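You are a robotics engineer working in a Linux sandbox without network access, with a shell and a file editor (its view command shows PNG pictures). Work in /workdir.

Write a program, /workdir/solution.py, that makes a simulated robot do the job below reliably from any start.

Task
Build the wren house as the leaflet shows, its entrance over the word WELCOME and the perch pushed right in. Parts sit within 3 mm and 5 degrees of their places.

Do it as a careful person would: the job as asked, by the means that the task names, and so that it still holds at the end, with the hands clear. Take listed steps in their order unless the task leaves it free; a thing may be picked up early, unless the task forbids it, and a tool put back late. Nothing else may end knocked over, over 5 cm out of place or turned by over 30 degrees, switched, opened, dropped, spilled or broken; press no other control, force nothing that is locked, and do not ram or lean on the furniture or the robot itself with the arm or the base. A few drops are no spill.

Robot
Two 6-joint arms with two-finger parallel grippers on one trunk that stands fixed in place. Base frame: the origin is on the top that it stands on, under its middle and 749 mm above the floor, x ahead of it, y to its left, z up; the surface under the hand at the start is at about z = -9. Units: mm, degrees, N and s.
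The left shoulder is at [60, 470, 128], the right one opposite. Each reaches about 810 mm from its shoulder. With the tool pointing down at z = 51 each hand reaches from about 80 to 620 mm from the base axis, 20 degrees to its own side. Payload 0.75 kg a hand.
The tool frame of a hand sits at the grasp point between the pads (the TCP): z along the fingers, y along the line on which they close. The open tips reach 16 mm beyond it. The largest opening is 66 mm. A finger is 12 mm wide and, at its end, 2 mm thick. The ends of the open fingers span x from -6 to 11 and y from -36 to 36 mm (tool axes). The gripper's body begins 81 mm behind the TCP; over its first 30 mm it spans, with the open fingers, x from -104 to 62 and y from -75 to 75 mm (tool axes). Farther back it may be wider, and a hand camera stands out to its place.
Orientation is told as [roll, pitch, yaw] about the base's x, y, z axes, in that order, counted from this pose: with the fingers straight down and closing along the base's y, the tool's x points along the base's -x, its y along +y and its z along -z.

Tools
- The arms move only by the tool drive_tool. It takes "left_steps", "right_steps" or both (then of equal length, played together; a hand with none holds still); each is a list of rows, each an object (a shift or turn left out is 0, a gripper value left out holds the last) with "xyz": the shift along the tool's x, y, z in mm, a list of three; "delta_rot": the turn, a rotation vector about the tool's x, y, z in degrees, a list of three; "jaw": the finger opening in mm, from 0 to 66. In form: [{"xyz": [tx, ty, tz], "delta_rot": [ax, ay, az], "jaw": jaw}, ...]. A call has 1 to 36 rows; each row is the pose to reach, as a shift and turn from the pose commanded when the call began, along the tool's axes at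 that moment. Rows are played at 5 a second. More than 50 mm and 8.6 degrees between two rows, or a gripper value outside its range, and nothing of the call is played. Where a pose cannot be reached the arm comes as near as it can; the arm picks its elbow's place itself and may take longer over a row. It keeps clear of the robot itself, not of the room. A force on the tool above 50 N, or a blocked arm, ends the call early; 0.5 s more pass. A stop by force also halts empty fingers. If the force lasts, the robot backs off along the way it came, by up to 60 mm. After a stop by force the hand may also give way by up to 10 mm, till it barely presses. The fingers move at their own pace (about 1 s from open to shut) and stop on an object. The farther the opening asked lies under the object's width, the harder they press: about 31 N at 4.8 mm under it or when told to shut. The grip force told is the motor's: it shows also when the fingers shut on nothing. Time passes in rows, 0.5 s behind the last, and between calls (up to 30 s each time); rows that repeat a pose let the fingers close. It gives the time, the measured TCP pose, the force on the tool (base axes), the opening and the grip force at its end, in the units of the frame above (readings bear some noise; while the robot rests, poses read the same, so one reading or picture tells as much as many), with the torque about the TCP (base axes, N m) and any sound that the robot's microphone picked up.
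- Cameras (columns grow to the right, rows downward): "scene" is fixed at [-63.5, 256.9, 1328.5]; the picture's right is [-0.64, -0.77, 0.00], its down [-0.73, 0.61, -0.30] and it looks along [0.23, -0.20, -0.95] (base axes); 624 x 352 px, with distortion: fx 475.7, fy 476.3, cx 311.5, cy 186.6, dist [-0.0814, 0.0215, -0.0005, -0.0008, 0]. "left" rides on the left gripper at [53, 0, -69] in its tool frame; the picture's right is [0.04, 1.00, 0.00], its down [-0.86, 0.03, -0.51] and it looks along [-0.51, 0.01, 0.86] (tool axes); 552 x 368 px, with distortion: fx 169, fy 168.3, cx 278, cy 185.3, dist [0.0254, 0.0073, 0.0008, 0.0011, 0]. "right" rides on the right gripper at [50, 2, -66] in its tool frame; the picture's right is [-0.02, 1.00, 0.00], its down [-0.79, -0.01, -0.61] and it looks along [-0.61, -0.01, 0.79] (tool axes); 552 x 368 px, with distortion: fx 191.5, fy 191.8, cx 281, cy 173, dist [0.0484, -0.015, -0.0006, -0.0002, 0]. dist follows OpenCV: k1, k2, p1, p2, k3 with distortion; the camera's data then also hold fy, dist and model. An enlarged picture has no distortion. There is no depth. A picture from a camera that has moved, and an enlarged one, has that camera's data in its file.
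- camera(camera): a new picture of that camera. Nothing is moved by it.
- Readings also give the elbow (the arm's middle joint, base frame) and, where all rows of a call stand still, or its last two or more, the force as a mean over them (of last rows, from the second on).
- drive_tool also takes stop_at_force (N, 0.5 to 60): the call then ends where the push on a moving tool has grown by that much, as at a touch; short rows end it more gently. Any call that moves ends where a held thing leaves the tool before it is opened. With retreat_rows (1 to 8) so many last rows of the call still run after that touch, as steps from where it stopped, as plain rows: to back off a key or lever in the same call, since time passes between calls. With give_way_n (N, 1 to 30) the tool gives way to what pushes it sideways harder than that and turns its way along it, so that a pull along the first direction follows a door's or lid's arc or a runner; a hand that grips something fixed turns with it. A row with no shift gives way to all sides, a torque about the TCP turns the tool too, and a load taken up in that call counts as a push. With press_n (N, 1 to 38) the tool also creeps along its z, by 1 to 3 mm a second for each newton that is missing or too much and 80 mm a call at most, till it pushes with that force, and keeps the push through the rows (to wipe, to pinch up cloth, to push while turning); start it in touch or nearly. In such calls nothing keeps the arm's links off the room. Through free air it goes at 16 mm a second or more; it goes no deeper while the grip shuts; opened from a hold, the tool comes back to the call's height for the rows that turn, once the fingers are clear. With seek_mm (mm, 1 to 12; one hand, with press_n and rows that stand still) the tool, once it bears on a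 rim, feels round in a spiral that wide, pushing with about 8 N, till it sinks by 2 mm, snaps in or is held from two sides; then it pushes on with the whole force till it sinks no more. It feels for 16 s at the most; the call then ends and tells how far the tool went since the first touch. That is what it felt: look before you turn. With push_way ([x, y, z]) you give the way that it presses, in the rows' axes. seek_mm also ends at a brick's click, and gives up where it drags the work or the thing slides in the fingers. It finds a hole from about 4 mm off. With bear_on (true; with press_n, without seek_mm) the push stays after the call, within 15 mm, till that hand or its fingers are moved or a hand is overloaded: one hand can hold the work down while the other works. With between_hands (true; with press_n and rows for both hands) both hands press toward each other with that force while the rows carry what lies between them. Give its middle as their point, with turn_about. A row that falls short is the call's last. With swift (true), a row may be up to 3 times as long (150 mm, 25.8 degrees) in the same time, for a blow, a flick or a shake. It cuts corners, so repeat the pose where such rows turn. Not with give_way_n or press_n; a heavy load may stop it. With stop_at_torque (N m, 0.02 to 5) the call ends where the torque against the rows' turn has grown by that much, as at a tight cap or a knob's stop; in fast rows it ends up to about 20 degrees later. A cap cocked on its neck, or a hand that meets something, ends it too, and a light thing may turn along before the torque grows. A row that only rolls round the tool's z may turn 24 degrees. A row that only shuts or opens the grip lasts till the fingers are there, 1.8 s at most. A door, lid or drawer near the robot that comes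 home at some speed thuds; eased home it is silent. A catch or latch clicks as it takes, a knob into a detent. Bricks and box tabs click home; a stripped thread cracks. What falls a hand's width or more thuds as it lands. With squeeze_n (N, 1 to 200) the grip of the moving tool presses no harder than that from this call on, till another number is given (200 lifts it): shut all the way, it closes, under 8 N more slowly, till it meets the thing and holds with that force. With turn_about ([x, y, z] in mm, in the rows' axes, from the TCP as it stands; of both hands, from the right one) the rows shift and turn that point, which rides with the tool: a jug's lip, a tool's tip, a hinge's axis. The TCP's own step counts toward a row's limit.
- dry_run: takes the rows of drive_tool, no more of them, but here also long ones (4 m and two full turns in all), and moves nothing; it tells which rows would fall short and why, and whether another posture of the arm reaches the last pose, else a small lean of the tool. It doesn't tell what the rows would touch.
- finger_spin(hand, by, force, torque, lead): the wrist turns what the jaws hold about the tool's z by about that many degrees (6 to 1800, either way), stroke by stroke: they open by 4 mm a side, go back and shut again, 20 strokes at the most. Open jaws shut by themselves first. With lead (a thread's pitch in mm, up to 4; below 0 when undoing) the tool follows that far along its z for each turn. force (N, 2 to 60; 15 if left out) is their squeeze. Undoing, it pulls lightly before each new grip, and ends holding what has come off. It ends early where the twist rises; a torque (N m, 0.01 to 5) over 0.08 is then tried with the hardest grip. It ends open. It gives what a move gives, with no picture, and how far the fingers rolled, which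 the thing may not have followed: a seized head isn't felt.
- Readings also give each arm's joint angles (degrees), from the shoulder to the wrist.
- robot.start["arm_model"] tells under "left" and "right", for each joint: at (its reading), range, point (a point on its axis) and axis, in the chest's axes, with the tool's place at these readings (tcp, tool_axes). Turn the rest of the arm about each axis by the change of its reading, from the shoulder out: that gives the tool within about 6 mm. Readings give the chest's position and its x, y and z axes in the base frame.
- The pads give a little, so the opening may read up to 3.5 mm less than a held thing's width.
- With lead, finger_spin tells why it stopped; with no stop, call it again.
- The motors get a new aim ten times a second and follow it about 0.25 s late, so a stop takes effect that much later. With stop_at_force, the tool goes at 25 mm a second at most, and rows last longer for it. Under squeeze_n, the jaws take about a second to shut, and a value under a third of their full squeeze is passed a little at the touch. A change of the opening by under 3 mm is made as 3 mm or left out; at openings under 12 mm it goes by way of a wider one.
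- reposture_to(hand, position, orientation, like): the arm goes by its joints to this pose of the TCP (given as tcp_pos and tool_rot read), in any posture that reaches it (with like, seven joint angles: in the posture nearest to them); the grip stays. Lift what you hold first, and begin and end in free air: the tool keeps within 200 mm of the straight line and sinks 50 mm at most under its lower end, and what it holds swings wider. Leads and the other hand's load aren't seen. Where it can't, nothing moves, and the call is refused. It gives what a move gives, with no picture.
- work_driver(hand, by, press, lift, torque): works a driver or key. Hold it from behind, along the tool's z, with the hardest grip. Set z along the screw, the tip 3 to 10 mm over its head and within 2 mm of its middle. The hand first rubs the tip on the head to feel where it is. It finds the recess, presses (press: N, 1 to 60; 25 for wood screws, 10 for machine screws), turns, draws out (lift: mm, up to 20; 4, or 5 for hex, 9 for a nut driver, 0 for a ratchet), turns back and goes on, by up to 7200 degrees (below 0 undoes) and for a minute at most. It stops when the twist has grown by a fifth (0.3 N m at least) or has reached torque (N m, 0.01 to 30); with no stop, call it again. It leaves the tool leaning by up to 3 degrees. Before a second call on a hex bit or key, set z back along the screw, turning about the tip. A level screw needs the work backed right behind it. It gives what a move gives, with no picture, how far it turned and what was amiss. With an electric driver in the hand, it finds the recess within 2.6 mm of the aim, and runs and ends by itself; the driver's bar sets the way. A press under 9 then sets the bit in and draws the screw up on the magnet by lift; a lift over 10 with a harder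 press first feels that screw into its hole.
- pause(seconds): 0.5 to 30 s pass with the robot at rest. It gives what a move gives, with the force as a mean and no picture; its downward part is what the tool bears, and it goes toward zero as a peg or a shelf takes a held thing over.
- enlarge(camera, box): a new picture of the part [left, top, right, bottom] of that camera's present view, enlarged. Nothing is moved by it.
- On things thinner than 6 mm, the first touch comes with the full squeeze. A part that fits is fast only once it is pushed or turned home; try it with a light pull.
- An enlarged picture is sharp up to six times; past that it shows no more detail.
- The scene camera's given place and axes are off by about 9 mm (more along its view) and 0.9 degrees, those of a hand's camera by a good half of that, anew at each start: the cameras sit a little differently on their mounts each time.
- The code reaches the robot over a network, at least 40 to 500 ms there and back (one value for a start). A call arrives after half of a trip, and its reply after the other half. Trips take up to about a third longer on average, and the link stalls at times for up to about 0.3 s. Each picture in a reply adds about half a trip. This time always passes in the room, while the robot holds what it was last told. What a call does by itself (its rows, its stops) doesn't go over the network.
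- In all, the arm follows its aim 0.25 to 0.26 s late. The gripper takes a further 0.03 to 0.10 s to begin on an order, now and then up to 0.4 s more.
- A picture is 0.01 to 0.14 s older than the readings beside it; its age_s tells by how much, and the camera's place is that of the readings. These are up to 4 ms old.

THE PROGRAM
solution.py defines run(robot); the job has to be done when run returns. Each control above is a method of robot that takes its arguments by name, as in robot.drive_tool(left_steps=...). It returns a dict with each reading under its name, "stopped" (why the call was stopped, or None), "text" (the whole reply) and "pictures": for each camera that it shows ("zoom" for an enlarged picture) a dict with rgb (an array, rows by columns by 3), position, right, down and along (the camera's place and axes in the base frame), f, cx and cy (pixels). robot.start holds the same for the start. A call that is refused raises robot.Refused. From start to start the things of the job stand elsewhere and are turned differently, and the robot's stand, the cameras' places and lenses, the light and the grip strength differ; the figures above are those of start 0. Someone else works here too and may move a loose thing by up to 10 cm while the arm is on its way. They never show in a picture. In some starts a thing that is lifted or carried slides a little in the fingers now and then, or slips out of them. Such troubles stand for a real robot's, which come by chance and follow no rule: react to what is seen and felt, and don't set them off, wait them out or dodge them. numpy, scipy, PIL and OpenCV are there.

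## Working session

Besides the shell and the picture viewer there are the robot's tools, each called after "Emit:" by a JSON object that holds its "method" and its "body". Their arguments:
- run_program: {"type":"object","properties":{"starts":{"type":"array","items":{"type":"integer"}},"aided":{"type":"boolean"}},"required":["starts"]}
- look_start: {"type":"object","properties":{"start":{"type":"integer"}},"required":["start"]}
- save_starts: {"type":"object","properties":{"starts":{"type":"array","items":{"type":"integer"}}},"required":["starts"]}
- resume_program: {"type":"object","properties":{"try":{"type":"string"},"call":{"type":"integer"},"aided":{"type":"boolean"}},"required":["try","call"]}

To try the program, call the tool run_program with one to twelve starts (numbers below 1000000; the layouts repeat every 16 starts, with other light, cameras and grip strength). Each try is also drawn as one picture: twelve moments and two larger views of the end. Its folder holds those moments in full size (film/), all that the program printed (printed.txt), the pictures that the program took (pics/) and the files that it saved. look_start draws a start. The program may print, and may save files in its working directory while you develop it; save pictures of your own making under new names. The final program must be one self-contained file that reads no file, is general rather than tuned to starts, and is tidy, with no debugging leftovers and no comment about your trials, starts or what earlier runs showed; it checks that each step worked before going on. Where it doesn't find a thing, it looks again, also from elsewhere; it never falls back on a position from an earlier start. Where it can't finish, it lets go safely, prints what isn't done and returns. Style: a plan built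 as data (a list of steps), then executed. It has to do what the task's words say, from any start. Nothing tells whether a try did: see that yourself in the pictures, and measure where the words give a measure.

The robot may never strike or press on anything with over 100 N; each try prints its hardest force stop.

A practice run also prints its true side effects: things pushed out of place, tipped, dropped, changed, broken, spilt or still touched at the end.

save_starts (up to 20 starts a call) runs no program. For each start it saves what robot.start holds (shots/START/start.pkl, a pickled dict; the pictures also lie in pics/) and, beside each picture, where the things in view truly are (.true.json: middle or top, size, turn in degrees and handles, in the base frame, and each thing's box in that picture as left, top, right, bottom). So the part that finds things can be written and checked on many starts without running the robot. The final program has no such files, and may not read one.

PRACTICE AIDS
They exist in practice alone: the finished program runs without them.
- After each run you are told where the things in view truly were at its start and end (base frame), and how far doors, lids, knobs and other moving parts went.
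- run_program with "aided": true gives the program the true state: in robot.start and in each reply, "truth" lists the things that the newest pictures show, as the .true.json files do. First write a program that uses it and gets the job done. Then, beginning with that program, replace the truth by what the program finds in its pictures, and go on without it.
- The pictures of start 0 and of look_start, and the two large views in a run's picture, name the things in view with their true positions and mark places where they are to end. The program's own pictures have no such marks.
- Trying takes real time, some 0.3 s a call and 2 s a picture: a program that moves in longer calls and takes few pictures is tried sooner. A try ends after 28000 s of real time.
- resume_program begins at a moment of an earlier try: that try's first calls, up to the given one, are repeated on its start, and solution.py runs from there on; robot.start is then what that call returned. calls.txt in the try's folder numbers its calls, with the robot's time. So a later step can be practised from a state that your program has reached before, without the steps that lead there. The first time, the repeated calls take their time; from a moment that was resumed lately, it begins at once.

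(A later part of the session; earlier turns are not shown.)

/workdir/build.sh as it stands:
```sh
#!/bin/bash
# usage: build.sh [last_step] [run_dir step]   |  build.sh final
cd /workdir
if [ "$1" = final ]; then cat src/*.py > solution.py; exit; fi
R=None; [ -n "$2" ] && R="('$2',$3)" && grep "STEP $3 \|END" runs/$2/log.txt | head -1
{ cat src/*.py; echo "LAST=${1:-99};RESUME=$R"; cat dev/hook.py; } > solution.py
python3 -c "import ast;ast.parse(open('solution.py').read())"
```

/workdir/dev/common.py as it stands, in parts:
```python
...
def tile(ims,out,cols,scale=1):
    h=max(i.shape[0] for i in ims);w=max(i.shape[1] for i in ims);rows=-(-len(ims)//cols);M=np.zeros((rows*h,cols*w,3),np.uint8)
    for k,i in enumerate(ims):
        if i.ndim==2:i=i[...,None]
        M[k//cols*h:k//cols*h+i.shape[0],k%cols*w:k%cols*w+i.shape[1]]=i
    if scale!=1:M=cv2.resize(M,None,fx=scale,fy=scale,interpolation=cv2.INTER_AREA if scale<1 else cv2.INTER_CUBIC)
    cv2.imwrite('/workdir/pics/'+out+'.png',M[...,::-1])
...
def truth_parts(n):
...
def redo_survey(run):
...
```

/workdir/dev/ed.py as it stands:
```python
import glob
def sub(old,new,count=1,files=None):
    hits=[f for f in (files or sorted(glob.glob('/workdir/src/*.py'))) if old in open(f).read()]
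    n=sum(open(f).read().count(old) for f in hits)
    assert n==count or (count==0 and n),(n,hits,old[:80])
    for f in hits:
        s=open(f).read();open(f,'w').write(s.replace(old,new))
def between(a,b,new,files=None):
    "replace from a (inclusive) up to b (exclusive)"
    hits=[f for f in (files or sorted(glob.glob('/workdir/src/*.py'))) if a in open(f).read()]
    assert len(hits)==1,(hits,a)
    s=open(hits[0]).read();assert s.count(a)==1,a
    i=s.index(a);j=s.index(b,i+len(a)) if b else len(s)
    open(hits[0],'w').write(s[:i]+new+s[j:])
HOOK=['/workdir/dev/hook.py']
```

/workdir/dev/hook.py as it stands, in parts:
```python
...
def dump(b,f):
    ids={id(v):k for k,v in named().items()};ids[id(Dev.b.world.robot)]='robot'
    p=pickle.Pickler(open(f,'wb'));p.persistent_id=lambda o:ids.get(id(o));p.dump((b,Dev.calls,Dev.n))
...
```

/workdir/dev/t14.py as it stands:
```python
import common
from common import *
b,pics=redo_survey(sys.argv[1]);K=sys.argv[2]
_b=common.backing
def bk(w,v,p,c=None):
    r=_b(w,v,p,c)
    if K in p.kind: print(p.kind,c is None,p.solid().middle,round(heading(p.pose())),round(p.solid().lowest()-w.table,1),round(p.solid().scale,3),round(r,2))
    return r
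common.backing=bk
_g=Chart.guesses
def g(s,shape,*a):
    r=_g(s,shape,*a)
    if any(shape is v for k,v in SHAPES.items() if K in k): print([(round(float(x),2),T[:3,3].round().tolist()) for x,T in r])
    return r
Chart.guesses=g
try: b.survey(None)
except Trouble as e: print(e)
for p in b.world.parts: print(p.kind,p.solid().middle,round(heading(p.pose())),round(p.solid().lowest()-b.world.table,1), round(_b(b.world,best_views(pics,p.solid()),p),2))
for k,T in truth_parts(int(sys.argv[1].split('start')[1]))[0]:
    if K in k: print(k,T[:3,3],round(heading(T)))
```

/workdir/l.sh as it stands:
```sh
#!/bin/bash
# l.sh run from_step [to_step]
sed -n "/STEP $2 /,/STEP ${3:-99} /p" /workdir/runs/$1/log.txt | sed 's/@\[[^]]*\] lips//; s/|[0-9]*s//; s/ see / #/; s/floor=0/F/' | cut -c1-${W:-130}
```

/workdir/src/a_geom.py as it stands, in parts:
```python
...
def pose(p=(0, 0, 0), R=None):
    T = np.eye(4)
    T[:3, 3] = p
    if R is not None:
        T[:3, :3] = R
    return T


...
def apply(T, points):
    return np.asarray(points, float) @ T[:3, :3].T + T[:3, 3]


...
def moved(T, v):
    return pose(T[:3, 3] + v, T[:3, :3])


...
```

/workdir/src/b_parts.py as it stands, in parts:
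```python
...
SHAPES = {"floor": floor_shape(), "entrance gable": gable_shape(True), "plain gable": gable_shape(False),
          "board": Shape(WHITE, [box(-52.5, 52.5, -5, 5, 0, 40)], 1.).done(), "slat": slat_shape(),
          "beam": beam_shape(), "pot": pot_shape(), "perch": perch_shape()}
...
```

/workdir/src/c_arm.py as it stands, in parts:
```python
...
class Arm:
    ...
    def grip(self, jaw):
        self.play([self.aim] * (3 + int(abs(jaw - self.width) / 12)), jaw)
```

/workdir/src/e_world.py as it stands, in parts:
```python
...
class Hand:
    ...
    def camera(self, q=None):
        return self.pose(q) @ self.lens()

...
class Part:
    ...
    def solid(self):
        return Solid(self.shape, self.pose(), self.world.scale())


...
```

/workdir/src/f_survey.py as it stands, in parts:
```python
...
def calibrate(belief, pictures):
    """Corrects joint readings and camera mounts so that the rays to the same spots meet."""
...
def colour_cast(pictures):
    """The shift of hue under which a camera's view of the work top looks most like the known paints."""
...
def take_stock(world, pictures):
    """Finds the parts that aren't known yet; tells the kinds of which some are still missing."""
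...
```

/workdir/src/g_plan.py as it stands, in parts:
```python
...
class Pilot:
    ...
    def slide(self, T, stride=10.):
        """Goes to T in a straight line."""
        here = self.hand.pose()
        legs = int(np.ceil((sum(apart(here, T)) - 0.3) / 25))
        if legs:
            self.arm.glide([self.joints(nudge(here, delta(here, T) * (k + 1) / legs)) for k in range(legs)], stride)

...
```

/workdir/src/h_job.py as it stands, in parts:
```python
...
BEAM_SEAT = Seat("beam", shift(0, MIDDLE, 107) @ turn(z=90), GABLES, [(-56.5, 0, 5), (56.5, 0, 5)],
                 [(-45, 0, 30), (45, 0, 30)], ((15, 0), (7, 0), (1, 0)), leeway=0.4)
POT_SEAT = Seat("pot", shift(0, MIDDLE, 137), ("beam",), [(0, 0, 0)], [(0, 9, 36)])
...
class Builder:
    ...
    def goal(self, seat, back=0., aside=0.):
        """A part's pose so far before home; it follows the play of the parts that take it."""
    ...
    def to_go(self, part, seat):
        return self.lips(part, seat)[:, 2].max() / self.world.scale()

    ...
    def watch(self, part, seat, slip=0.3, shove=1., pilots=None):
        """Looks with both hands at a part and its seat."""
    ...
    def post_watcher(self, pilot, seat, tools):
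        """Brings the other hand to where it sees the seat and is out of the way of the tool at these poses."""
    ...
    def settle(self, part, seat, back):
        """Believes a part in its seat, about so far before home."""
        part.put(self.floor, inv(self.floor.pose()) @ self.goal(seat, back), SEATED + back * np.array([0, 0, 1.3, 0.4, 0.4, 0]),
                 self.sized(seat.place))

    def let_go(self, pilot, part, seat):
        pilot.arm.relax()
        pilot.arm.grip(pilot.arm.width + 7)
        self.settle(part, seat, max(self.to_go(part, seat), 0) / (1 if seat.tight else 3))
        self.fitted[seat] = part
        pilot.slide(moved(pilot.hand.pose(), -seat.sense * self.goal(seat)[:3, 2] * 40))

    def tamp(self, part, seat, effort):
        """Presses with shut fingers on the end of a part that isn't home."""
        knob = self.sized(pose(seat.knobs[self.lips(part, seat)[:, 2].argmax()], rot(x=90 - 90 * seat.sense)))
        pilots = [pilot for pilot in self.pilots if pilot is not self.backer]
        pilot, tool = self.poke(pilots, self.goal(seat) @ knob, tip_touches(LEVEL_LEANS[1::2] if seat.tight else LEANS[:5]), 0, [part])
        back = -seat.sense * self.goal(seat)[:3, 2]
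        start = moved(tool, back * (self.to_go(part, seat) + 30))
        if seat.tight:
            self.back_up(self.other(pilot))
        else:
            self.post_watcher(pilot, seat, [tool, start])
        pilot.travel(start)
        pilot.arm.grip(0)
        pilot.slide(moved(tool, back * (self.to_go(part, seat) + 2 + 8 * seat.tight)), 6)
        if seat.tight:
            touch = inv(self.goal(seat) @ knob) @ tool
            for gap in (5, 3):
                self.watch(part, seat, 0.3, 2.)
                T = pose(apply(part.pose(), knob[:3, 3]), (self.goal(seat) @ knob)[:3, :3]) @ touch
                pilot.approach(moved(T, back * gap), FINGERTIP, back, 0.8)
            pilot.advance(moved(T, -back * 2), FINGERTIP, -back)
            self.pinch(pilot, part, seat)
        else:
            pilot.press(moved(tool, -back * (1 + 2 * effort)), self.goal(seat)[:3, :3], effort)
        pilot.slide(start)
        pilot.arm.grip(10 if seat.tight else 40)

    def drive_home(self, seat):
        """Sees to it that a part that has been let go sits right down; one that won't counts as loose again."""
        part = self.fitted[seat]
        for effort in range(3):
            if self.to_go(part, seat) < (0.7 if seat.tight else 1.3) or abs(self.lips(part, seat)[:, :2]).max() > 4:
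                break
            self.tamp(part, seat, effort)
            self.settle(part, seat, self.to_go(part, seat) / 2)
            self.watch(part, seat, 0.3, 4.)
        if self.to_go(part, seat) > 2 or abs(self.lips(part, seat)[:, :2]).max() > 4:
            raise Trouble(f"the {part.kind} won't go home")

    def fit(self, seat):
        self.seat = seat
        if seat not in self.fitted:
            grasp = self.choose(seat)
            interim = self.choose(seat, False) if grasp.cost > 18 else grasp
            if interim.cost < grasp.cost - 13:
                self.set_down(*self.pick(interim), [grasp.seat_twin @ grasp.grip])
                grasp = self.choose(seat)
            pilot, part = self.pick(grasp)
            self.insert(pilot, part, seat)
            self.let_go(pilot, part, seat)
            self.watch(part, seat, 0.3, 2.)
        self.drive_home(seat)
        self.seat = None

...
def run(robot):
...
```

```bash
cd /workdir; for k in 2 3; do for r in runs/029_*; do W=200 ./l.sh ${r#runs/} $k $((k+1)) | grep -B3 -A1 letgo | grep -v letgo| sed 's/.*[an]=....//; s/ ang.*//' | tr '\n' '|'; echo; done; done
```

```text
  [-0.5 -0.2 18.3] [-0.5 -0. 18.3]|  [-0.4 0.2 8.6] [-0.4 0.2 8.6]|  [-0.1 0.4 0.2] [-0.1 0.2 0.3]|  [-0.1 0.3 0.1] [-0.1 0.2 0.3]|
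  [0.1 0.4 17.6] [0.1 0.6 17.8]|  [0.2 0.3 9.3] [0.2 0.3 9.5]|  [-0.1 0.6 0.2] [-0.1 0.7 0.2]|  [-0.3 0.4 0.2] [-0.3 0.2 0.3]|
  [-0.4 -0.2 18.2] [-0.4 -0.1 18.1]|  [-0.5 0.7 8.6] [-0.5 0.7 8.4]|  [-0.1 0.3 0.2] [-0.1 0.1 0.3]|  [-0.1 0.7 0.2] [-0.1 0.4 0.2]|
  [-0.1 -0.5 18.6] [-0.1 -0.3 18.6]|  [-0.5 0.3 10.2] [-0.5 0.2 10. ]|  [0.1 0.6 -0. ] [0.1 0.2 0.1]|  [0.2 0.2 -0. ] [0.2 -0.1 0.2]|
  [-0. -0.3 17.7] [-0. -0.4 17.8]|  [-0.4 0.4 10.2] [-0.4 0.3 10.2]|  [0.3 0.6 0.1] [0.3 0.6 0.3]|  [0.4 0.2 0.1] [0.4 0.1 0.3]|
  [0.4 -0.4 17.9] [0.4 -0.3 18.2]|  [0.3 0.1 9.3] [0.3 0.1 9.7]|  [0. 0.6 0. ] [0. 0.7 0.1]|  [0.1 0.2 0. ] [0.1 0.2 0.2]|
  [0.2 -0. 17. ] [0.2 -0.1 17.1]|  [-0.2 0.7 8.8] [-0.2 0.6 8.9]|  [-0.1 0.8 0.2] [-0.1 0.7 0.2]|  [-0.1 0.6 0.1] [-0.1 0.5 0.1]|
  [0.5 -0.2 18.1] [0.5 -0.1 18.2]|  [0.3 0.3 9.4] [0.3 0.2 9.3]|  [0.3 0.5 0. ] [0.3 0.3 0.1]|  [0.2 0.4 0.1] [0.2 0.2 0.3]|
  [0.5 0.3 17.7] [0.5 -0.1 17.6]|  [-0.1 0.8 8.5] [-0.1 0.4 8.4]|  [-0.1 0.6 0.2] [-0.1 0.5 0. ]|  [-0. 0.6 0.2] [-0. 0.5 0. ]|
  [0.2 -0. 16.3] [0.2 -0. 16.1]|  [-0.3 0.8 6.6] [-0.3 0.8 6.4]|  [0.1 -0. -0. ] [0.1 0.2 -0. ]|  [0.1 0.1 -0.1] [0.1 0.2 -0.1]|
  [1. -0. 17.8] [1. -0.3 17.8]|  [0.5 0.9 8.2] [0.5 0.8 8.1]|  [0.4 0.5 0.3] [0.4 0.4 0.2]|  [0.3 0.2 0.2] [0.3 0.2 0.1]|
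  [0.4 0. 19.5] [0.4 0.2 19.9]|  [0.3 0.1 8.2] [0.3 0.2 8.5]|  [0.2 0.1 0.2] [0.2 0. 0.2]|  [0.1 0.3 0.2] [0.1 0.2 0.1]|
  [-0. -0.1 17.3] [-0. 0.1 17.4]|  [-0.1 0.6 8. ] [-0.1 0.7 8.1]|  [-0.3 1.2 0.1] [-0.3 1.3 -0. ]|  [-0.2 0.6 0.1] [-0.2 0.5 0. ]|
  [-0.6 0.3 18.6] [-0.6 0.7 18.5]|  [-0.5 0.7 8.9] [-0.5 1.2 8.7]|  [-0.5 1.1 0.1] [-0.5 1.1 -0. ]|  [-0.4 0.7 0.1] [-0.4 0.7 0.1]|
  [-0.1 -0.5 17.5] [-0.1 -0.5 17.2]|  [-0.3 1. 5.5] [-0.3 1. 5.2]|  [-0.2 0.4 0.6] [-0.2 0.6 0.5]|  [-0. 0.2 0.3] [-0. 0.3 0.4]|
  [-0.3 -0.3 19.8] [-0.3 0. 19.4]|  [-0.3 0.9 8.9] [-0.4 1.2 8.5]|  [-0.3 0.8 0. ] [-0.3 0.9 -0. ]|  [-0.4 0.6 0. ] [-0.4 0.5 -0.1]|
```

```bash
cd /workdir/dev && cat > e3.py <<'E'
from ed import *
sub("((15, 0), (7, 0), (1, 0)), leeway=0.4)","((19, 0), (7, 0), (1, 0)), leeway=0.4)")
sub('''        pilot.slide(moved(pilot.hand.pose(), -seat.sense * self.goal(seat)[:3, 2] * 40))

''','''        pilot.slide(moved(pilot.hand.pose(), -seat.sense * self.goal(seat)[:3, 2] * 40))
        self.appraise(pilot, part, seat)

    def appraise(self, pilot, part, seat):
        """Looks from two sides at a part that a hand has just left."""
        if self.backer:
            self.watch(part, seat, 0.3, 3.)
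            self.post_watcher(pilot, seat, [])
        self.watch(part, seat, 0.3, 3.)

''')
sub('''        pilot.arm.grip(10 if seat.tight else 40)
''','''        pilot.arm.grip(10 if seat.tight else 40)
        self.settle(part, seat, max(self.to_go(part, seat), 0) / 2)
        self.appraise(pilot, part, seat)
''')
sub('''            self.settle(part, seat, self.to_go(part, seat) / 2)
            self.watch(part, seat, 0.3, 4.)
''','')
sub('''            self.let_go(pilot, part, seat)
            self.watch(part, seat, 0.3, 2.)
''','''            self.let_go(pilot, part, seat)
''')
sub("(0.7 if seat.tight else 1.3)","(1 if seat.tight else 1.3)")
E
python3 e3.py; cd ..; cp -r src src_030; ./build.sh; df -h . | tail -1; du -sh runs; cat s.sh slides.sh
```

```text
/dev/vda        252G   12G   70G  15% /
9.7G	runs
#!/bin/bash
# s.sh run_prefix : compact events per start
for d in /workdir/runs/$1*; do python3 - $d <<'P'
import sys,re
out=[];last=None
for l in open(sys.argv[1]+'/log.txt'):
    w=l.split()
    if len(w)<2: continue
    k=w[1];s=None
    if k=='STEP': s='|'+w[2]
    elif k=='enter': s='X'
    elif k=='tamp': s='T'
    elif k=='urge': s='u'
    elif k=='see' and w[3].startswith('W'): s='w'
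    elif k in('TROUBLE','STOPPED','SOUND','REFUSED','slow','DID'): s='['+' '.join(w[1:])[:60].replace('TROUBLE ','')+']'
    elif k=='OFF': s=' OFF '+' '.join(a+b for a,b in zip(w[2::2],w[3::2]) if float(b.split('/')[0])>1.3 or float(b.split('/')[1])>1.5)
    if s and (s!=last or len(s)==1): out.append(s)
    last=s or last
print(sys.argv[1].split('start')[1]+':',re.sub(r'(\|\d+)+(?=\|)','',''.join(out)))
P
done
#!/bin/bash
for d in /workdir/runs/$1*; do python3 - $d <<'E'
import sys,re,numpy as np
out=[];last=None
for l in open(sys.argv[1]+'/log.txt'):
    w=l.split()
    if len(w)<3 or '|' not in w[0]: continue
    t=float(w[0].split('|')[1][:-1])
    if w[1]=='STEP': step=w[2];last=None
    if w[1]=='grip': last=np.zeros(6) if last is None else last;t0=t
    if w[1]=='letgo': last=None
    if 'left the' in l and w[1]=='STOPPED': out.append(f'{step}:DROP@{t-t0:.0f}s')
    m=re.search(r' d\[(.*?)\]',l)
    if m and last is not None:
        d=np.array(m.group(1).split(),float)
        if (d-last)[2]>2.2: out.append(f'{step}:{(d-last)[2]:.1f}mm/{(d-last)[4]:.0f}deg@{t-t0:.0f}s')
        last=d
if out: print(sys.argv[1].split('/')[-1],' '.join(out))
E
done
```

Emit:
{"method": "run_program", "body": {"starts": [30,32,33,35,37,38,40,57,59,61]}}

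```text
start 30: the program ran to its end; ended at 1024 s after 886 calls; force stops 0; side effects: none; picture: runs/030_start30/film.png
truly, at the start (base frame, mm): wren house floor middle [383.0, -23.0, 8.0], turned 85.0 degrees; entrance gable middle [397.0, 283.0, 65.0], turned 86.0 degrees; plain gable middle [467.0, 278.0, 65.0], turned -94.0 degrees; side board middle [327.0, 355.0, 21.0], turned 86.0 degrees; side board middle [319.0, 219.0, 21.0], turned 86.0 degrees; side board middle [263.0, 359.0, 21.0], turned -94.0 degrees; side board middle [255.0, 223.0, 21.0], turned -94.0 degrees; roof slat middle [388.0, -160.0, 13.0], turned 89.0 degrees; roof slat middle [393.0, -229.0, 13.0], turned 86.0 degrees; roof slat middle [389.0, -288.0, 13.0], turned 85.0 degrees; roof slat middle [398.0, -351.0, 13.0], turned 84.0 degrees; ridge beam middle [217.0, -218.0, 22.0], turned 86.0 degrees; chimney pot middle [257.0, -149.0, 19.0], turned -84.0 degrees; perch middle [238.0, -349.0, 6.0], turned 106.0 degrees; roof rack middle [332.0, -254.0, -1.0], turned -94.0 degrees; wall rack middle [360.0, 285.0, 2.0], turned -94.0 degrees
truly, at the end (base frame, mm): wren house floor middle [255.0, 5.0, 8.0], turned 0.0 degrees; entrance gable middle [256.0, -39.0, 76.0], turned 0.0 degrees; plain gable middle [255.0, 80.0, 76.0], turned -180.0 degrees; side board middle [198.0, 20.0, 75.0], turned -90.0 degrees; side board middle [198.0, 20.0, 32.0], turned 90.0 degrees; side board middle [313.0, 21.0, 32.0], turned -90.0 degrees; roof slat middle [323.0, 21.0, 106.0], turned 0.0 degrees; roof slat middle [189.0, 20.0, 106.0], turned 1.0 degrees; roof slat middle [225.0, 21.0, 131.0], turned 1.0 degrees; roof slat middle [287.0, 21.0, 131.0], turned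 0.0 degrees; ridge beam middle [255.0, 21.0, 147.0], turned 91.0 degrees; chimney pot middle [255.0, 20.0, 176.0], turned -159.0 degrees; perch middle [256.0, -62.0, 53.0], turned 0.0 degrees; wall rack middle [360.0, 285.0, 2.0], turned -94.0 degrees; roof rack middle [331.0, -255.0, -1.0], turned -94.0 degrees

start 32: the program ran to its end; ended at 1006 s after 783 calls; force stops 0; side effects: none; picture: runs/030_start32/film.png
truly, at the start (base frame, mm): wren house floor middle [334.0, -75.0, 7.0], turned -94.0 degrees; entrance gable middle [370.0, 228.0, 61.0], turned 87.0 degrees; plain gable middle [406.0, 223.0, 61.0], turned -96.0 degrees; side board middle [303.0, 295.0, 19.0], turned 87.0 degrees; side board middle [296.0, 167.0, 19.0], turned 87.0 degrees; side board middle [243.0, 298.0, 19.0], turned -93.0 degrees; side board middle [236.0, 170.0, 19.0], turned -93.0 degrees; roof slat middle [389.0, -192.0, 12.0], turned 88.0 degrees; roof slat middle [375.0, -273.0, 12.0], turned 88.0 degrees; roof slat middle [372.0, -334.0, 12.0], turned 88.0 degrees; roof slat middle [366.0, -417.0, 12.0], turned 70.0 degrees; ridge beam middle [200.0, -263.0, 20.0], turned 88.0 degrees; chimney pot middle [254.0, -260.0, 17.0], turned -41.0 degrees; perch middle [221.0, -359.0, 5.0], turned 104.0 degrees; wall rack middle [335.0, 229.0, 1.0], turned -93.0 degrees; roof rack middle [315.0, -301.0, -1.0], turned -92.0 degrees
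truly, at the end (base frame, mm): wren house floor middle [219.0, -5.0, 7.0], turned 0.0 degrees; entrance gable middle [219.0, -46.0, 71.0], turned 0.0 degrees; plain gable middle [218.0, 66.0, 71.0], turned -180.0 degrees; side board middle [164.0, 10.0, 69.0], turned -90.0 degrees; side board middle [273.0, 11.0, 29.0], turned -90.0 degrees; roof slat middle [282.0, 11.0, 99.0], turned -180.0 degrees; roof slat middle [248.0, 10.0, 123.0], turned -180.0 degrees; roof slat middle [189.0, 10.0, 123.0], turned -180.0 degrees; roof slat middle [156.0, 10.0, 99.0], turned 0.0 degrees; ridge beam middle [218.0, 10.0, 137.0], turned 90.0 degrees; chimney pot middle [218.0, 10.0, 165.0], turned 125.0 degrees; perch middle [219.0, -67.0, 49.0], turned 1.0 degrees; roof rack middle [315.0, -301.0, -1.0], turned -92.0 degrees; wall rack middle [334.0, 229.0, 1.0], turned -93.0 degrees

start 33: the program ran to its end; ended at 1280 s after 915 calls; force stops 0; side effects: none; picture: runs/030_start33/film.png
truly, at the start (base frame, mm): wren house floor middle [368.0, -30.0, 12.0], turned -87.0 degrees; entrance gable middle [388.0, 279.0, 66.0], turned 90.0 degrees; plain gable middle [454.0, 280.0, 66.0], turned -90.0 degrees; side board middle [341.0, 259.0, 24.0], turned -83.0 degrees; side board middle [317.0, 214.0, 24.0], turned 90.0 degrees; side board middle [256.0, 344.0, 24.0], turned -90.0 degrees; side board middle [256.0, 214.0, 24.0], turned -90.0 degrees; roof slat middle [421.0, -142.0, 15.0], turned 93.0 degrees; roof slat middle [412.0, -231.0, 15.0], turned 94.0 degrees; roof slat middle [416.0, -296.0, 15.0], turned 93.0 degrees; roof slat middle [413.0, -361.0, 15.0], turned 88.0 degrees; ridge beam middle [241.0, -227.0, 24.0], turned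 90.0 degrees; chimney pot middle [282.0, -265.0, 21.0], turned 73.0 degrees; perch middle [278.0, -328.0, 9.0], turned 100.0 degrees; roof rack middle [360.0, -261.0, 3.0], turned -90.0 degrees; wall rack middle [352.0, 279.0, 6.0], turned -90.0 degrees
truly, at the end (base frame, mm): wren house floor middle [255.0, 7.0, 12.0], turned 0.0 degrees; entrance gable middle [255.0, -34.0, 76.0], turned 0.0 degrees; plain gable middle [255.0, 79.0, 76.0], turned -180.0 degrees; side board middle [200.0, 22.0, 75.0], turned 90.0 degrees; side board middle [200.0, 23.0, 34.0], turned -90.0 degrees; side board middle [310.0, 23.0, 34.0], turned -90.0 degrees; roof slat middle [319.0, 23.0, 105.0], turned -180.0 degrees; roof slat middle [191.0, 23.0, 105.0], turned 180.0 degrees; roof slat middle [225.0, 22.0, 129.0], turned 180.0 degrees; roof slat middle [285.0, 23.0, 129.0], turned 0.0 degrees; ridge beam middle [255.0, 23.0, 144.0], turned -90.0 degrees; chimney pot middle [255.0, 22.0, 171.0], turned -2.0 degrees; perch middle [255.0, -56.0, 55.0], turned 0.0 degrees; wall rack middle [352.0, 279.0, 6.0], turned -90.0 degrees; roof rack middle [360.0, -261.0, 3.0], turned -90.0 degrees

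start 35: the program ran to its end; ended at 1198 s after 809 calls; force stops 0; side effects: none; picture: runs/030_start35/film.png
truly, at the start (base frame, mm): wren house floor middle [308.0, 5.0, 7.0], turned -87.0 degrees; entrance gable middle [341.0, 277.0, 63.0], turned 93.0 degrees; plain gable middle [409.0, 281.0, 63.0], turned -87.0 degrees; side board middle [264.0, 340.0, 19.0], turned 93.0 degrees; side board middle [343.0, 183.0, 19.0], turned 10.0 degrees; side board middle [202.0, 336.0, 19.0], turned -87.0 degrees; side board middle [209.0, 203.0, 19.0], turned -87.0 degrees; roof slat middle [392.0, -138.0, 10.0], turned 93.0 degrees; roof slat middle [396.0, -200.0, 10.0], turned 94.0 degrees; roof slat middle [399.0, -262.0, 10.0], turned 94.0 degrees; roof slat middle [403.0, -324.0, 10.0], turned 91.0 degrees; ridge beam middle [227.0, -221.0, 20.0], turned 86.0 degrees; chimney pot middle [284.0, -250.0, 17.0], turned -125.0 degrees; perch middle [274.0, -328.0, 4.0], turned 92.0 degrees; roof rack middle [338.0, -235.0, -2.0], turned -86.0 degrees; wall rack middle [305.0, 275.0, 1.0], turned -87.0 degrees
truly, at the end (base frame, mm): wren house floor middle [255.0, 19.0, 7.0], turned 0.0 degrees; entrance gable middle [255.0, -23.0, 73.0], turned 0.0 degrees; plain gable middle [254.0, 93.0, 73.0], turned -180.0 degrees; side board middle [199.0, 34.0, 30.0], turned -90.0 degrees; side board middle [199.0, 34.0, 72.0], turned 90.0 degrees; side board middle [312.0, 35.0, 30.0], turned -90.0 degrees; roof slat middle [285.0, 35.0, 127.0], turned 0.0 degrees; roof slat middle [189.0, 34.0, 103.0], turned -180.0 degrees; roof slat middle [224.0, 34.0, 127.0], turned -180.0 degrees; roof slat middle [320.0, 35.0, 103.0], turned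 0.0 degrees; ridge beam middle [254.0, 35.0, 143.0], turned 90.0 degrees; chimney pot middle [254.0, 34.0, 171.0], turned -65.0 degrees; perch middle [255.0, -46.0, 51.0], turned 0.0 degrees; wall rack middle [304.0, 275.0, 1.0], turned -87.0 degrees; roof rack middle [338.0, -235.0, -2.0], turned -87.0 degrees

start 37: the program ran to its end; ended at 925 s after 550 calls; force stops 0; side effects: none; picture: runs/030_start37/film.png
truly, at the start (base frame, mm): wren house floor middle [383.0, -80.0, 7.0], turned -110.0 degrees; entrance gable middle [432.0, 215.0, 57.0], turned 85.0 degrees; plain gable middle [493.0, 210.0, 57.0], turned -95.0 degrees; side board middle [371.0, 281.0, 18.0], turned 85.0 degrees; side board middle [398.0, 233.0, 18.0], turned -95.0 degrees; side board middle [314.0, 285.0, 18.0], turned -95.0 degrees; side board middle [156.0, 174.0, 10.0], turned 15.0 degrees; roof slat middle [413.0, -222.0, 11.0], turned 93.0 degrees; roof slat middle [415.0, -285.0, 11.0], turned 85.0 degrees; roof slat middle [406.0, -343.0, 11.0], turned 90.0 degrees; roof slat middle [433.0, -412.0, 11.0], turned 84.0 degrees; ridge beam middle [245.0, -281.0, 19.0], turned 77.0 degrees; chimney pot middle [300.0, -254.0, 16.0], turned 8.0 degrees; perch middle [259.0, -400.0, 5.0], turned 85.0 degrees; wall rack middle [399.0, 218.0, 1.0], turned -95.0 degrees; roof rack middle [360.0, -321.0, -1.0], turned -95.0 degrees
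truly, at the end (base frame, mm): wren house floor middle [383.0, -80.0, 7.0], turned -110.0 degrees; entrance gable middle [432.0, 215.0, 57.0], turned 85.0 degrees; plain gable middle [493.0, 210.0, 57.0], turned -95.0 degrees; side board middle [371.0, 281.0, 18.0], turned 85.0 degrees; side board middle [398.0, 233.0, 18.0], turned -95.0 degrees; side board middle [314.0, 285.0, 18.0], turned -95.0 degrees; side board middle [156.0, 174.0, 10.0], turned 15.0 degrees; roof slat middle [413.0, -222.0, 11.0], turned 93.0 degrees; roof slat middle [415.0, -285.0, 11.0], turned 85.0 degrees; roof slat middle [406.0, -343.0, 11.0], turned 90.0 degrees; roof slat middle [433.0, -412.0, 11.0], turned 84.0 degrees; ridge beam middle [245.0, -281.0, 19.0], turned 77.0 degrees; chimney pot middle [300.0, -254.0, 16.0], turned 8.0 degrees; perch middle [259.0, -400.0, 5.0], turned 85.0 degrees; roof rack middle [360.0, -321.0, -1.0], turned -95.0 degrees; wall rack middle [399.0, 218.0, 1.0], turned -95.0 degrees
FAILED step 0 not found: beam

start 38: the program ran to its end; ended at 729 s after 550 calls; force stops 0; side effects: none; picture: runs/030_start38/film.png
truly, at the start (base frame, mm): wren house floor middle [395.0, 16.0, 12.0], turned -169.0 degrees; entrance gable middle [458.0, 302.0, 66.0], turned 91.0 degrees; plain gable middle [393.0, 301.0, 66.0], turned 90.0 degrees; side board middle [344.0, 316.0, 24.0], turned -88.0 degrees; side board middle [324.0, 237.0, 24.0], turned 90.0 degrees; side board middle [263.0, 364.0, 24.0], turned -90.0 degrees; side board middle [264.0, 236.0, 24.0], turned -90.0 degrees; roof slat middle [430.0, -155.0, 17.0], turned 93.0 degrees; roof slat middle [430.0, -215.0, 17.0], turned 90.0 degrees; roof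 slat middle [422.0, -287.0, 17.0], turned 77.0 degrees; roof slat middle [430.0, -351.0, 17.0], turned 73.0 degrees; ridge beam middle [254.0, -209.0, 25.0], turned 98.0 degrees; chimney pot middle [288.0, -142.0, 22.0], turned -49.0 degrees; perch middle [274.0, -328.0, 10.0], turned -93.0 degrees; wall rack middle [358.0, 301.0, 6.0], turned -90.0 degrees; roof rack middle [366.0, -244.0, 4.0], turned -90.0 degrees
truly, at the end (base frame, mm): wren house floor middle [395.0, 16.0, 12.0], turned -169.0 degrees; entrance gable middle [458.0, 302.0, 66.0], turned 91.0 degrees; plain gable middle [393.0, 301.0, 66.0], turned 90.0 degrees; side board middle [344.0, 316.0, 24.0], turned -88.0 degrees; side board middle [324.0, 237.0, 24.0], turned 90.0 degrees; side board middle [263.0, 364.0, 24.0], turned -90.0 degrees; side board middle [264.0, 236.0, 24.0], turned -90.0 degrees; roof slat middle [430.0, -155.0, 17.0], turned 93.0 degrees; roof slat middle [430.0, -215.0, 17.0], turned 90.0 degrees; roof slat middle [422.0, -287.0, 17.0], turned 77.0 degrees; roof slat middle [430.0, -351.0, 17.0], turned 73.0 degrees; ridge beam middle [254.0, -209.0, 25.0], turned 98.0 degrees; chimney pot middle [288.0, -142.0, 22.0], turned -49.0 degrees; perch middle [274.0, -328.0, 10.0], turned -93.0 degrees; wall rack middle [358.0, 301.0, 6.0], turned -90.0 degrees; roof rack middle [366.0, -244.0, 4.0], turned -90.0 degrees
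FAILED step 0 not found: board, beam

start 40: the program ran to its end; ended at 995 s after 854 calls; force stops 0; side effects: none; picture: runs/030_start40/film.png
truly, at the start (base frame, mm): wren house floor middle [437.0, -15.0, 8.0], turned 176.0 degrees; entrance gable middle [384.0, 269.0, 59.0], turned 95.0 degrees; plain gable middle [446.0, 275.0, 59.0], turned -85.0 degrees; side board middle [313.0, 324.0, 19.0], turned 95.0 degrees; side board middle [324.0, 203.0, 19.0], turned 95.0 degrees; side board middle [256.0, 319.0, 19.0], turned -85.0 degrees; side board middle [267.0, 198.0, 19.0], turned -85.0 degrees; roof slat middle [454.0, -168.0, 14.0], turned 98.0 degrees; roof slat middle [469.0, -222.0, 14.0], turned 101.0 degrees; roof slat middle [478.0, -302.0, 14.0], turned 88.0 degrees; roof slat middle [474.0, -383.0, 14.0], turned -76.0 degrees; ridge beam middle [255.0, -252.0, 13.0], turned 95.0 degrees; chimney pot middle [349.0, -193.0, 18.0], turned 50.0 degrees; perch middle [325.0, -353.0, 7.0], turned 83.0 degrees; wall rack middle [351.0, 266.0, 2.0], turned -85.0 degrees; roof rack middle [408.0, -271.0, 1.0], turned -83.0 degrees
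truly, at the end (base frame, mm): wren house floor middle [273.0, -3.0, 8.0], turned 0.0 degrees; entrance gable middle [274.0, -42.0, 68.0], turned 0.0 degrees; plain gable middle [274.0, 65.0, 68.0], turned 179.0 degrees; side board middle [313.0, 324.0, 19.0], turned 95.0 degrees; side board middle [222.0, 12.0, 29.0], turned -90.0 degrees; side board middle [325.0, 11.0, 29.0], turned -90.0 degrees; side board middle [222.0, 11.0, 67.0], turned -90.0 degrees; roof slat middle [454.0, -168.0, 14.0], turned 98.0 degrees; roof slat middle [469.0, -222.0, 14.0], turned 101.0 degrees; roof slat middle [478.0, -302.0, 14.0], turned 88.0 degrees; roof slat middle [474.0, -383.0, 14.0], turned -76.0 degrees; ridge beam middle [255.0, -252.0, 13.0], turned 95.0 degrees; chimney pot middle [349.0, -193.0, 18.0], turned 50.0 degrees; perch middle [325.0, -353.0, 7.0], turned 83.0 degrees; wall rack middle [351.0, 266.0, 2.0], turned -85.0 degrees; roof rack middle [408.0, -271.0, 1.0], turned -83.0 degrees
FAILED step 7 no hand can take the board as it lies

start 57: the program ran to its end; ended at 1342 s after 888 calls; force stops 0; side effects: none; picture: runs/030_start57/film.png
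truly, at the start (base frame, mm): wren house floor middle [371.0, 48.0, 8.0], turned 82.0 degrees; entrance gable middle [373.0, 283.0, 66.0], turned 85.0 degrees; plain gable middle [443.0, 277.0, 66.0], turned -95.0 degrees; side board middle [304.0, 358.0, 21.0], turned 85.0 degrees; side board middle [292.0, 221.0, 21.0], turned 85.0 degrees; side board middle [239.0, 364.0, 21.0], turned -95.0 degrees; side board middle [228.0, 226.0, 21.0], turned -95.0 degrees; roof slat middle [379.0, -141.0, 13.0], turned 88.0 degrees; roof slat middle [359.0, -214.0, 13.0], turned 86.0 degrees; roof slat middle [340.0, -299.0, 13.0], turned 84.0 degrees; roof slat middle [336.0, -371.0, 13.0], turned 90.0 degrees; ridge beam middle [164.0, -210.0, 22.0], turned -94.0 degrees; chimney pot middle [249.0, -131.0, 19.0], turned -43.0 degrees; perch middle [181.0, -338.0, 6.0], turned -104.0 degrees; wall rack middle [336.0, 286.0, 2.0], turned -95.0 degrees; roof rack middle [295.0, -252.0, -1.0], turned -95.0 degrees
truly, at the end (base frame, mm): wren house floor middle [259.0, 29.0, 8.0], turned 1.0 degrees; entrance gable middle [260.0, -14.0, 77.0], turned 1.0 degrees; plain gable middle [259.0, 105.0, 77.0], turned -179.0 degrees; side board middle [318.0, 46.0, 32.0], turned 91.0 degrees; side board middle [201.0, 45.0, 32.0], turned -89.0 degrees; side board middle [201.0, 45.0, 75.0], turned 91.0 degrees; roof slat middle [291.0, 46.0, 133.0], turned -179.0 degrees; roof slat middle [327.0, 46.0, 107.0], turned -179.0 degrees; roof slat middle [192.0, 45.0, 107.0], turned -179.0 degrees; roof slat middle [228.0, 45.0, 133.0], turned -179.0 degrees; ridge beam middle [260.0, 46.0, 149.0], turned -89.0 degrees; chimney pot middle [260.0, 46.0, 178.0], turned -102.0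 degrees; perch middle [261.0, -38.0, 53.0], turned 0.0 degrees; wall rack middle [336.0, 287.0, 2.0], turned -95.0 degrees; roof rack middle [298.0, -251.0, -1.0], turned -95.0 degrees

start 59: the program ran to its end; ended at 1271 s after 1063 calls; force stops 0; side effects: none; picture: runs/030_start59/film.png
truly, at the start (base frame, mm): wren house floor middle [353.0, 23.0, 12.0], turned -92.0 degrees; entrance gable middle [391.0, 300.0, 65.0], turned 89.0 degrees; plain gable middle [456.0, 299.0, 65.0], turned -91.0 degrees; side board middle [322.0, 365.0, 24.0], turned 89.0 degrees; side board middle [387.0, 189.0, 24.0], turned -10.0 degrees; side board middle [262.0, 366.0, 24.0], turned -91.0 degrees; side board middle [260.0, 238.0, 24.0], turned -91.0 degrees; roof slat middle [416.0, -151.0, 16.0], turned -84.0 degrees; roof slat middle [410.0, -216.0, 16.0], turned 89.0 degrees; roof slat middle [400.0, -273.0, 16.0], turned 93.0 degrees; roof slat middle [414.0, -345.0, 16.0], turned 94.0 degrees; ridge beam middle [227.0, -219.0, 24.0], turned 96.0 degrees; chimney pot middle [298.0, -202.0, 21.0], turned 119.0 degrees; perch middle [259.0, -330.0, 9.0], turned 81.0 degrees; roof rack middle [343.0, -245.0, 3.0], turned -91.0 degrees; wall rack middle [356.0, 300.0, 6.0], turned -91.0 degrees
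truly, at the end (base frame, mm): wren house floor middle [256.0, 8.0, 12.0], turned 1.0 degrees; entrance gable middle [256.0, -33.0, 75.0], turned 1.0 degrees; plain gable middle [255.0, 78.0, 75.0], turned -179.0 degrees; side board middle [310.0, 23.0, 34.0], turned -89.0 degrees; roof slat middle [193.0, 22.0, 104.0], turned 1.0 degrees; roof slat middle [285.0, 23.0, 127.0], turned -179.0 degrees; roof slat middle [226.0, 22.0, 127.0], turned -179.0 degrees; roof slat middle [318.0, 23.0, 104.0], turned 1.0 degrees; ridge beam middle [255.0, 23.0, 142.0], turned 91.0 degrees; chimney pot middle [255.0, 23.0, 169.0], turned 165.0 degrees; wall rack middle [356.0, 300.0, 6.0], turned -91.0 degrees; roof rack middle [343.0, -250.0, 3.0], turned -91.0 degrees

start 61: the program ran to its end; ended at 1057 s after 834 calls; force stops 0; side effects: none; picture: runs/030_start61/film.png
truly, at the start (base frame, mm): wren house floor middle [369.0, 15.0, 15.0], turned -93.0 degrees; entrance gable middle [401.0, 307.0, 71.0], turned 91.0 degrees; plain gable middle [468.0, 308.0, 71.0], turned -89.0 degrees; side board middle [327.0, 372.0, 28.0], turned 91.0 degrees; side board middle [329.0, 239.0, 28.0], turned 92.0 degrees; side board middle [265.0, 371.0, 28.0], turned -89.0 degrees; side board middle [267.0, 238.0, 28.0], turned -89.0 degrees; roof slat middle [433.0, -111.0, 18.0], turned -69.0 degrees; roof slat middle [428.0, -193.0, 18.0], turned 90.0 degrees; roof slat middle [443.0, -267.0, 18.0], turned -90.0 degrees; roof slat middle [459.0, -339.0, 18.0], turned 79.0 degrees; ridge beam middle [264.0, -193.0, 28.0], turned 92.0 degrees; chimney pot middle [312.0, -190.0, 25.0], turned -31.0 degrees; perch middle [275.0, -357.0, 12.0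], turned 83.0 degrees; wall rack middle [365.0, 306.0, 9.0], turned -89.0 degrees; roof rack middle [379.0, -233.0, 6.0], turned -89.0 degrees
truly, at the end (base frame, mm): wren house floor middle [252.0, 41.0, 15.0], turned 0.0 degrees; entrance gable middle [252.0, -2.0, 81.0], turned 0.0 degrees; plain gable middle [252.0, 114.0, 81.0], turned 180.0 degrees; side board middle [308.0, 56.0, 38.0], turned -90.0 degrees; side board middle [196.0, 56.0, 38.0], turned 90.0 degrees; roof slat middle [187.0, 56.0, 111.0], turned 0.0 degrees; roof slat middle [283.0, 56.0, 135.0], turned 180.0 degrees; roof slat middle [222.0, 56.0, 135.0], turned 0.0 degrees; roof slat middle [317.0, 56.0, 111.0], turned 0.0 degrees; ridge beam middle [253.0, 56.0, 150.0], turned -90.0 degrees; chimney pot middle [253.0, 56.0, 178.0], turned 28.0 degrees; perch middle [252.0, -24.0, 59.0], turned 0.0 degrees; wall rack middle [365.0, 306.0, 9.0], turned -89.0 degrees; roof rack middle [380.0, -229.0, 6.0], turned -90.0 degrees
```

```bash
cd /workdir; ./s.sh 030 | cut -c1-700; ./slides.sh 030
```

```text
30: |8X|14Xw|15 OFF per1.7/0.3
32: |6uu|7w|14wwww|15 OFF 
33: |3w|5w|7w|8XXuXuXu|11w|14ww|15 OFF pla1.4/0.4
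35: |14www|15 OFF boa1.8/1.5 boa0.9/1.8 per1.9/0.1
37: |0[not found: beam]
38: |0[not found: board, beam]
40: |0[not found: board]|4w|5Xww|6wXwwXXXXwX[a place is out of the left hand's reach][DID set_down]wwXXXwwuuw|7[no hand can take the board as it lies]
57: |4w|7w|14[REFUSED reposture_to it found no way there; nothing moved][the right arm fell short]w[REFUSED reposture_to it found no way there; nothing moved][the right arm fell short]wwwwT|15 OFF 
59: |5w|8XXXXXuXXX[the beam won't go in][DID set_down]|14w|15 OFF boa0.4/1.8
61: |3u|6w|8wXX|13u|15 OFF boa1.4/0.2 per1.5/0.1
030_start33 3:6.4mm/0deg@41s 4:2.4mm/2deg@10s 11:4.0mm/0deg@25s 12:4.2mm/-0deg@14s
030_start40 3:3.6mm/1deg@11s 6:2.6mm/28deg@13s 6:3.1mm/-0deg@139s
030_start57 2:4.5mm/0deg@12s 6:3.7mm/0deg@13s 11:2.3mm/0deg@12s
030_start61 3:3.9mm/0deg@10s 6:4.7mm/-0deg@12s 8:4.2mm/0deg@32s 9:6.6mm/-2deg@11s 14:4.3mm/-2deg@80s
```

```bash
cd /workdir/dev; python3 t14.py 030_start37 beam & python3 t14.py 030_start38 b > /tmp/o38; wait; cat /tmp/o38
```

```text
[(0.29, [393.0, 5.0, -10.0]), (0.27, [665.0, -443.0, -3.0]), (0.27, [128.0, 431.0, -10.0]), (0.27, [265.0, 532.0, -3.0]), (0.24, [134.0, 460.0, -10.0]), (0.24, [141.0, 432.0, -3.0])]
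beam True [392.64   4.45  -1.69] 160 -10.6 0.944 0.38
beam True [ 667.38 -440.97   14.73] 82 5.9 0.946 0.28
beam True [123.22 430.31   6.57] 61 -2.2 0.94 0.23
beam True [270.68 533.98  15.43] -6 6.6 0.945 0.39
beam True [132.35 457.29   2.19] 86 -6.6 0.942 0.21
beam True [138.61 432.96  16.87] 67 7.8 0.946 0.22
not found: beam
slat [ 412.08 -221.34    9.83] 93 16.3 0.89
slat [ 413.82 -285.03    9.9 ] 85 16.5 0.88
slat [ 405.47 -342.28    9.91] 90 16.5 0.89
slat [ 432.79 -412.05    9.22] 84 15.8 0.89
floor [381.98 -79.17   5.55] -110 1.4 0.9
plain gable [429.94 216.25  56.48] 85 9.3 0.89
plain gable [491.11 211.35  56.5 ] -94 9.3 0.87
board [311.92 286.35  16.92] 85 8.9 0.94
board [154.41 174.21   9.46] 15 1.6 0.9
board [368.51 281.8   17.24] 85 9.3 0.89
board [396.15 233.8   17.28] 85 9.4 0.77
pot [ 298.55 -253.59   15.04] 0 9.0 0.88
perch [ 258.72 -400.74    2.95] 85 8.6 0.83
beam [ 245.   -281.     -0.92] 77
[(0.37, [398.0, 294.0, 7.0]), (0.36, [460.0, 297.0, 7.0]), (0.23, [300.0, -534.0, 7.0]), (0.19, [198.0, -501.0, -0.0]), (0.18, [349.0, -533.0, 7.0]), (0.17, [255.0, -530.0, -0.0]), (0.16, [300.0, -523.0, 7.0]), (0.16, [259.0, -519.0, 7.0])]
plain gable True [397.14 295.34  66.27] 90 5.4 1.002 0.84
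plain gable True [462.07 295.11  66.45] 90 5.8 0.999 0.83
plain gable True [ 307.83 -535.71   68.83] 177 8.8 0.993 0.19
plain gable True [ 195.33 -499.78   64.46] 44 4.0 0.999 0.23
plain gable True [ 351.14 -531.6    67.97] 7 7.7 0.997 0.14
plain gable True [ 256.98 -535.65   61.91] 13 1.8 0.994 0.2
plain gable True [ 295.18 -520.25   65.42] 21 5.3 0.992 0.19
plain gable True [ 258.76 -518.94   62.99] 43 3.0 0.991 0.22
[(0.42, [258.0, -237.0, -0.0]), (0.41, [268.0, 361.0, 7.0]), (0.4, [245.0, -154.0, 7.0]), (0.29, [253.0, -190.0, 7.0]), (0.28, [328.0, 229.0, -0.0]), (0.27, [266.0, 401.0, -0.0]), (0.27, [557.0, -13.0, 7.0]), (0.27, [268.0, 229.0, -0.0]), (0.26, [369.0, 79.0, 7.0]), (0.26, [268.0, -270.0, -0.0]), (0.26, [556.0, 113.0, -0.0]), (0.25, [568.0, 101.0, -0.0])]
board True [ 257.45 -241.05   22.56] 98 3.5 0.997 0.47
board True [267.2  359.19  26.22] 90 7.3 0.993 0.77
board True [ 246.04 -156.96   23.16] 98 4.2 0.993 0.39
board True [ 250.84 -189.51   23.57] 98 4.7 0.988 0.45
board True [326.86 231.75  25.85] 90 6.8 0.99 0.74
board True [267.49 398.51  26.49] 90 7.2 1.008 0.53
board True [551.94 -17.04  24.6 ] 94 5.6 1.0 0.16
board True [267.16 232.25  25.82] 90 6.8 0.996 0.78
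board True [ 268.92 -268.14   19.07] 111 0.1 0.994 0.22
board True [558.84 114.93  13.12] 42 -5.8 0.994 0.11
board True [564.93 102.24  11.99] 14 -6.9 0.992 0.13
[(0.29, [247.0, -204.0, 7.0]), (0.28, [600.0, 95.0, 7.0]), (0.26, [574.0, 120.0, -0.0]), (0.26, [593.0, -178.0, 7.0]), (0.25, [601.0, -169.0, 7.0]), (0.25, [600.0, -29.0, -0.0])]
beam True [603.99  88.74  30.48] 5 10.5 0.989 0.16
beam True [572.69 123.31  20.88] 42 1.0 0.991 0.15
beam True [ 591.32 -179.98   26.86] 176 7.0 0.99 0.31
beam True [ 599.8  -180.41   24.77] 176 4.9 0.988 0.3
beam True [604.42 -18.27  20.01] 2 -0.1 0.992 0.19
plain gable False [396.97 295.81  67.06] 90 6.4 1.001 0.81
plain gable False [396.97 295.81  67.06] -90 6.4 1.001 0.12
plain gable False [461.9  295.75  67.  ] 90 6.3 1.001 0.79
plain gable False [461.9  295.75  67.  ] -90 6.3 1.001 0.11
plain gable True [396.97 295.81  67.47] 90 6.8 1.001 0.83
plain gable True [461.96 295.75  67.43] 90 6.8 1.001 0.83
board True [267.25 359.9   26.04] 90 6.9 1.001 0.77
board True [267.19 231.94  26.17] 90 7.1 1.001 0.79
board True [326.99 231.7   26.24] 90 7.1 1.001 0.73
board True [ 257.56 -240.     20.84] 98 1.6 1.001 0.5
not found: board, beam
slat [ 426.95 -355.79   18.66] 73 14.7 0.95
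slat [ 419.74 -292.67   18.76] 76 15.1 0.92
slat [ 428.59 -220.15   18.61] 89 14.8 0.93
slat [ 429.33 -160.98   18.74] 93 14.9 0.9
floor [396.3   10.79  14.39] -170 -0.7 0.91
plain gable [396.97 295.81  67.47] 90 6.8 0.83
plain gable [461.96 295.75  67.43] 90 6.8 0.83
board [267.25 359.9   26.04] 90 6.9 0.77
board [267.19 231.94  26.17] 90 7.1 0.79
board [326.99 231.7   26.24] 90 7.1 0.73
pot [ 287.01 -146.47   24.52] 45 7.4 0.85
perch [ 271.71 -331.23   12.98] 86 8.1 0.82
entrance gable [458.   302.     4.57] 91
plain gable [393.   301.     4.57] 90
board [344. 316.   4.] -88
board [324. 237.   4.] 90
board [262. 364.   4.] -90
board [264. 236.   4.] -90
beam [ 254. -209.    4.] 98
```

```bash
cd /workdir/dev; cat > t15.py <<'E'
from common import *
ims=[]
for r in ('030_start37','030_start38','030_start40'):
    b,pics=redo_survey(r);ims+=[pics[1].rgb,pics[19].rgb,pics[7].rgb]
tile(ims,'a',3,0.7)
E
python3 t15.py
```

```text
(no output)
```

View /workdir/pics/a.png

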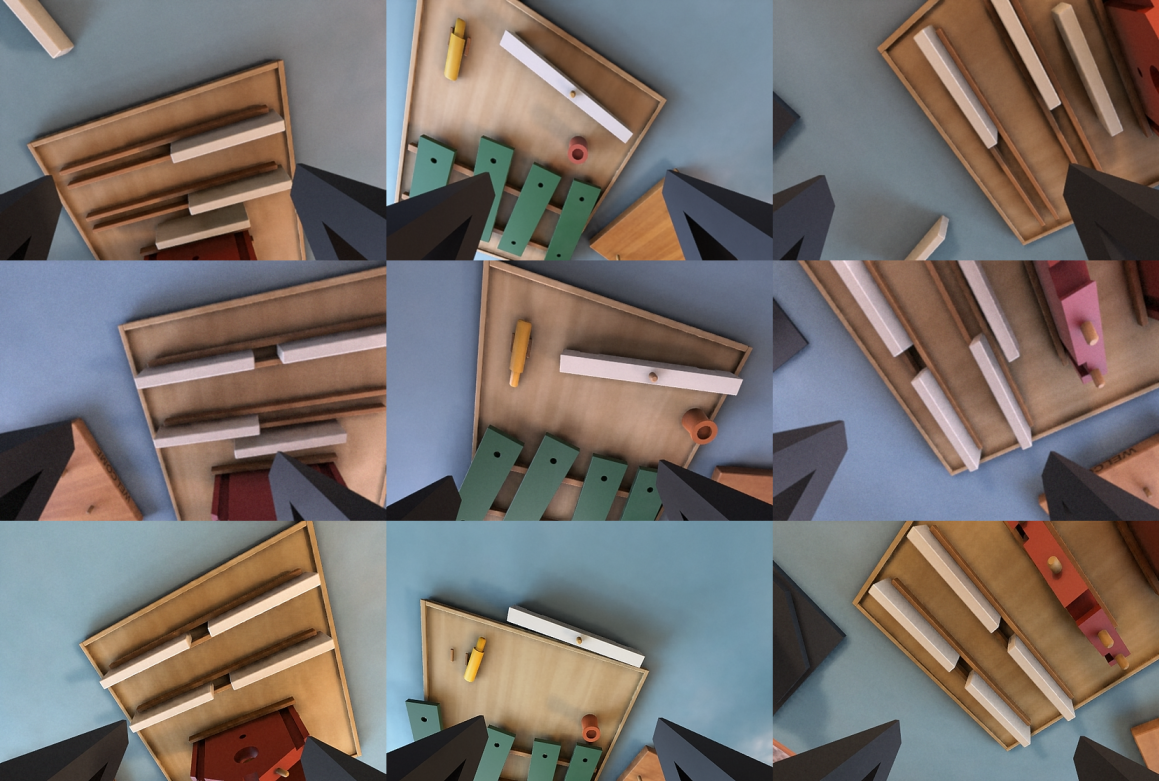

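```bash
cd /workdir/dev; mkdir -p cache; cat > t_cache.py <<'E'
# calibrated cameras + truth-initialised parts for every saved survey
from common import *
from multiprocessing import Pool
def f(run):
    if os.path.exists(f'cache/{run}.pkl'): return run
    n=int(run.split('start')[1]);b,pics=redo_survey(run);w=b.world
    calibrate(w.belief,pics[::2]);cal=(w.belief.mean.copy(),w.belief.cov.copy())
    for h in w.hands: h.cast=colour_cast([p for p in pics[::2] if p.hand is h])
    take_stock(w,pics)
    tr,s=truth_parts(n);A=[];B=[]
    for p in w.parts:
        c=min((apply(T,SHAPES[k].middle*s) for k,T in tr if k[-4:]==p.kind[-4:]),key=lambda c:np.linalg.norm(c-p.solid().middle))
        if np.linalg.norm(c-p.solid().middle)<15: A.append(c);B.append(p.solid().middle)
    A,B=np.array(A),np.array(B);R=Rotation.align_vectors(B-B.mean(0),A-A.mean(0))[0].as_matrix();G=pose(B.mean(0)-R@A.mean(0),R)
    pickle.dump(dict(cal=cal,cams=[p.camera() for p in pics],parts=[(k,G@T) for k,T in tr],s=s,casts=[p.hand.cast for p in pics]),open(f'cache/{run}.pkl','wb'))
    return run
runs=[os.path.basename(r) for p in sys.argv[1:] for r in sorted(glob.glob(f'/workdir/runs/{p}_*'))]
with Pool(2) as P: print(len(P.map(f,runs,1)))
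E
time python3 t_cache.py 023 024 029 030
```

```text
28
real	7m22.820s
user	14m16.393s
sys	0m13.899s
```

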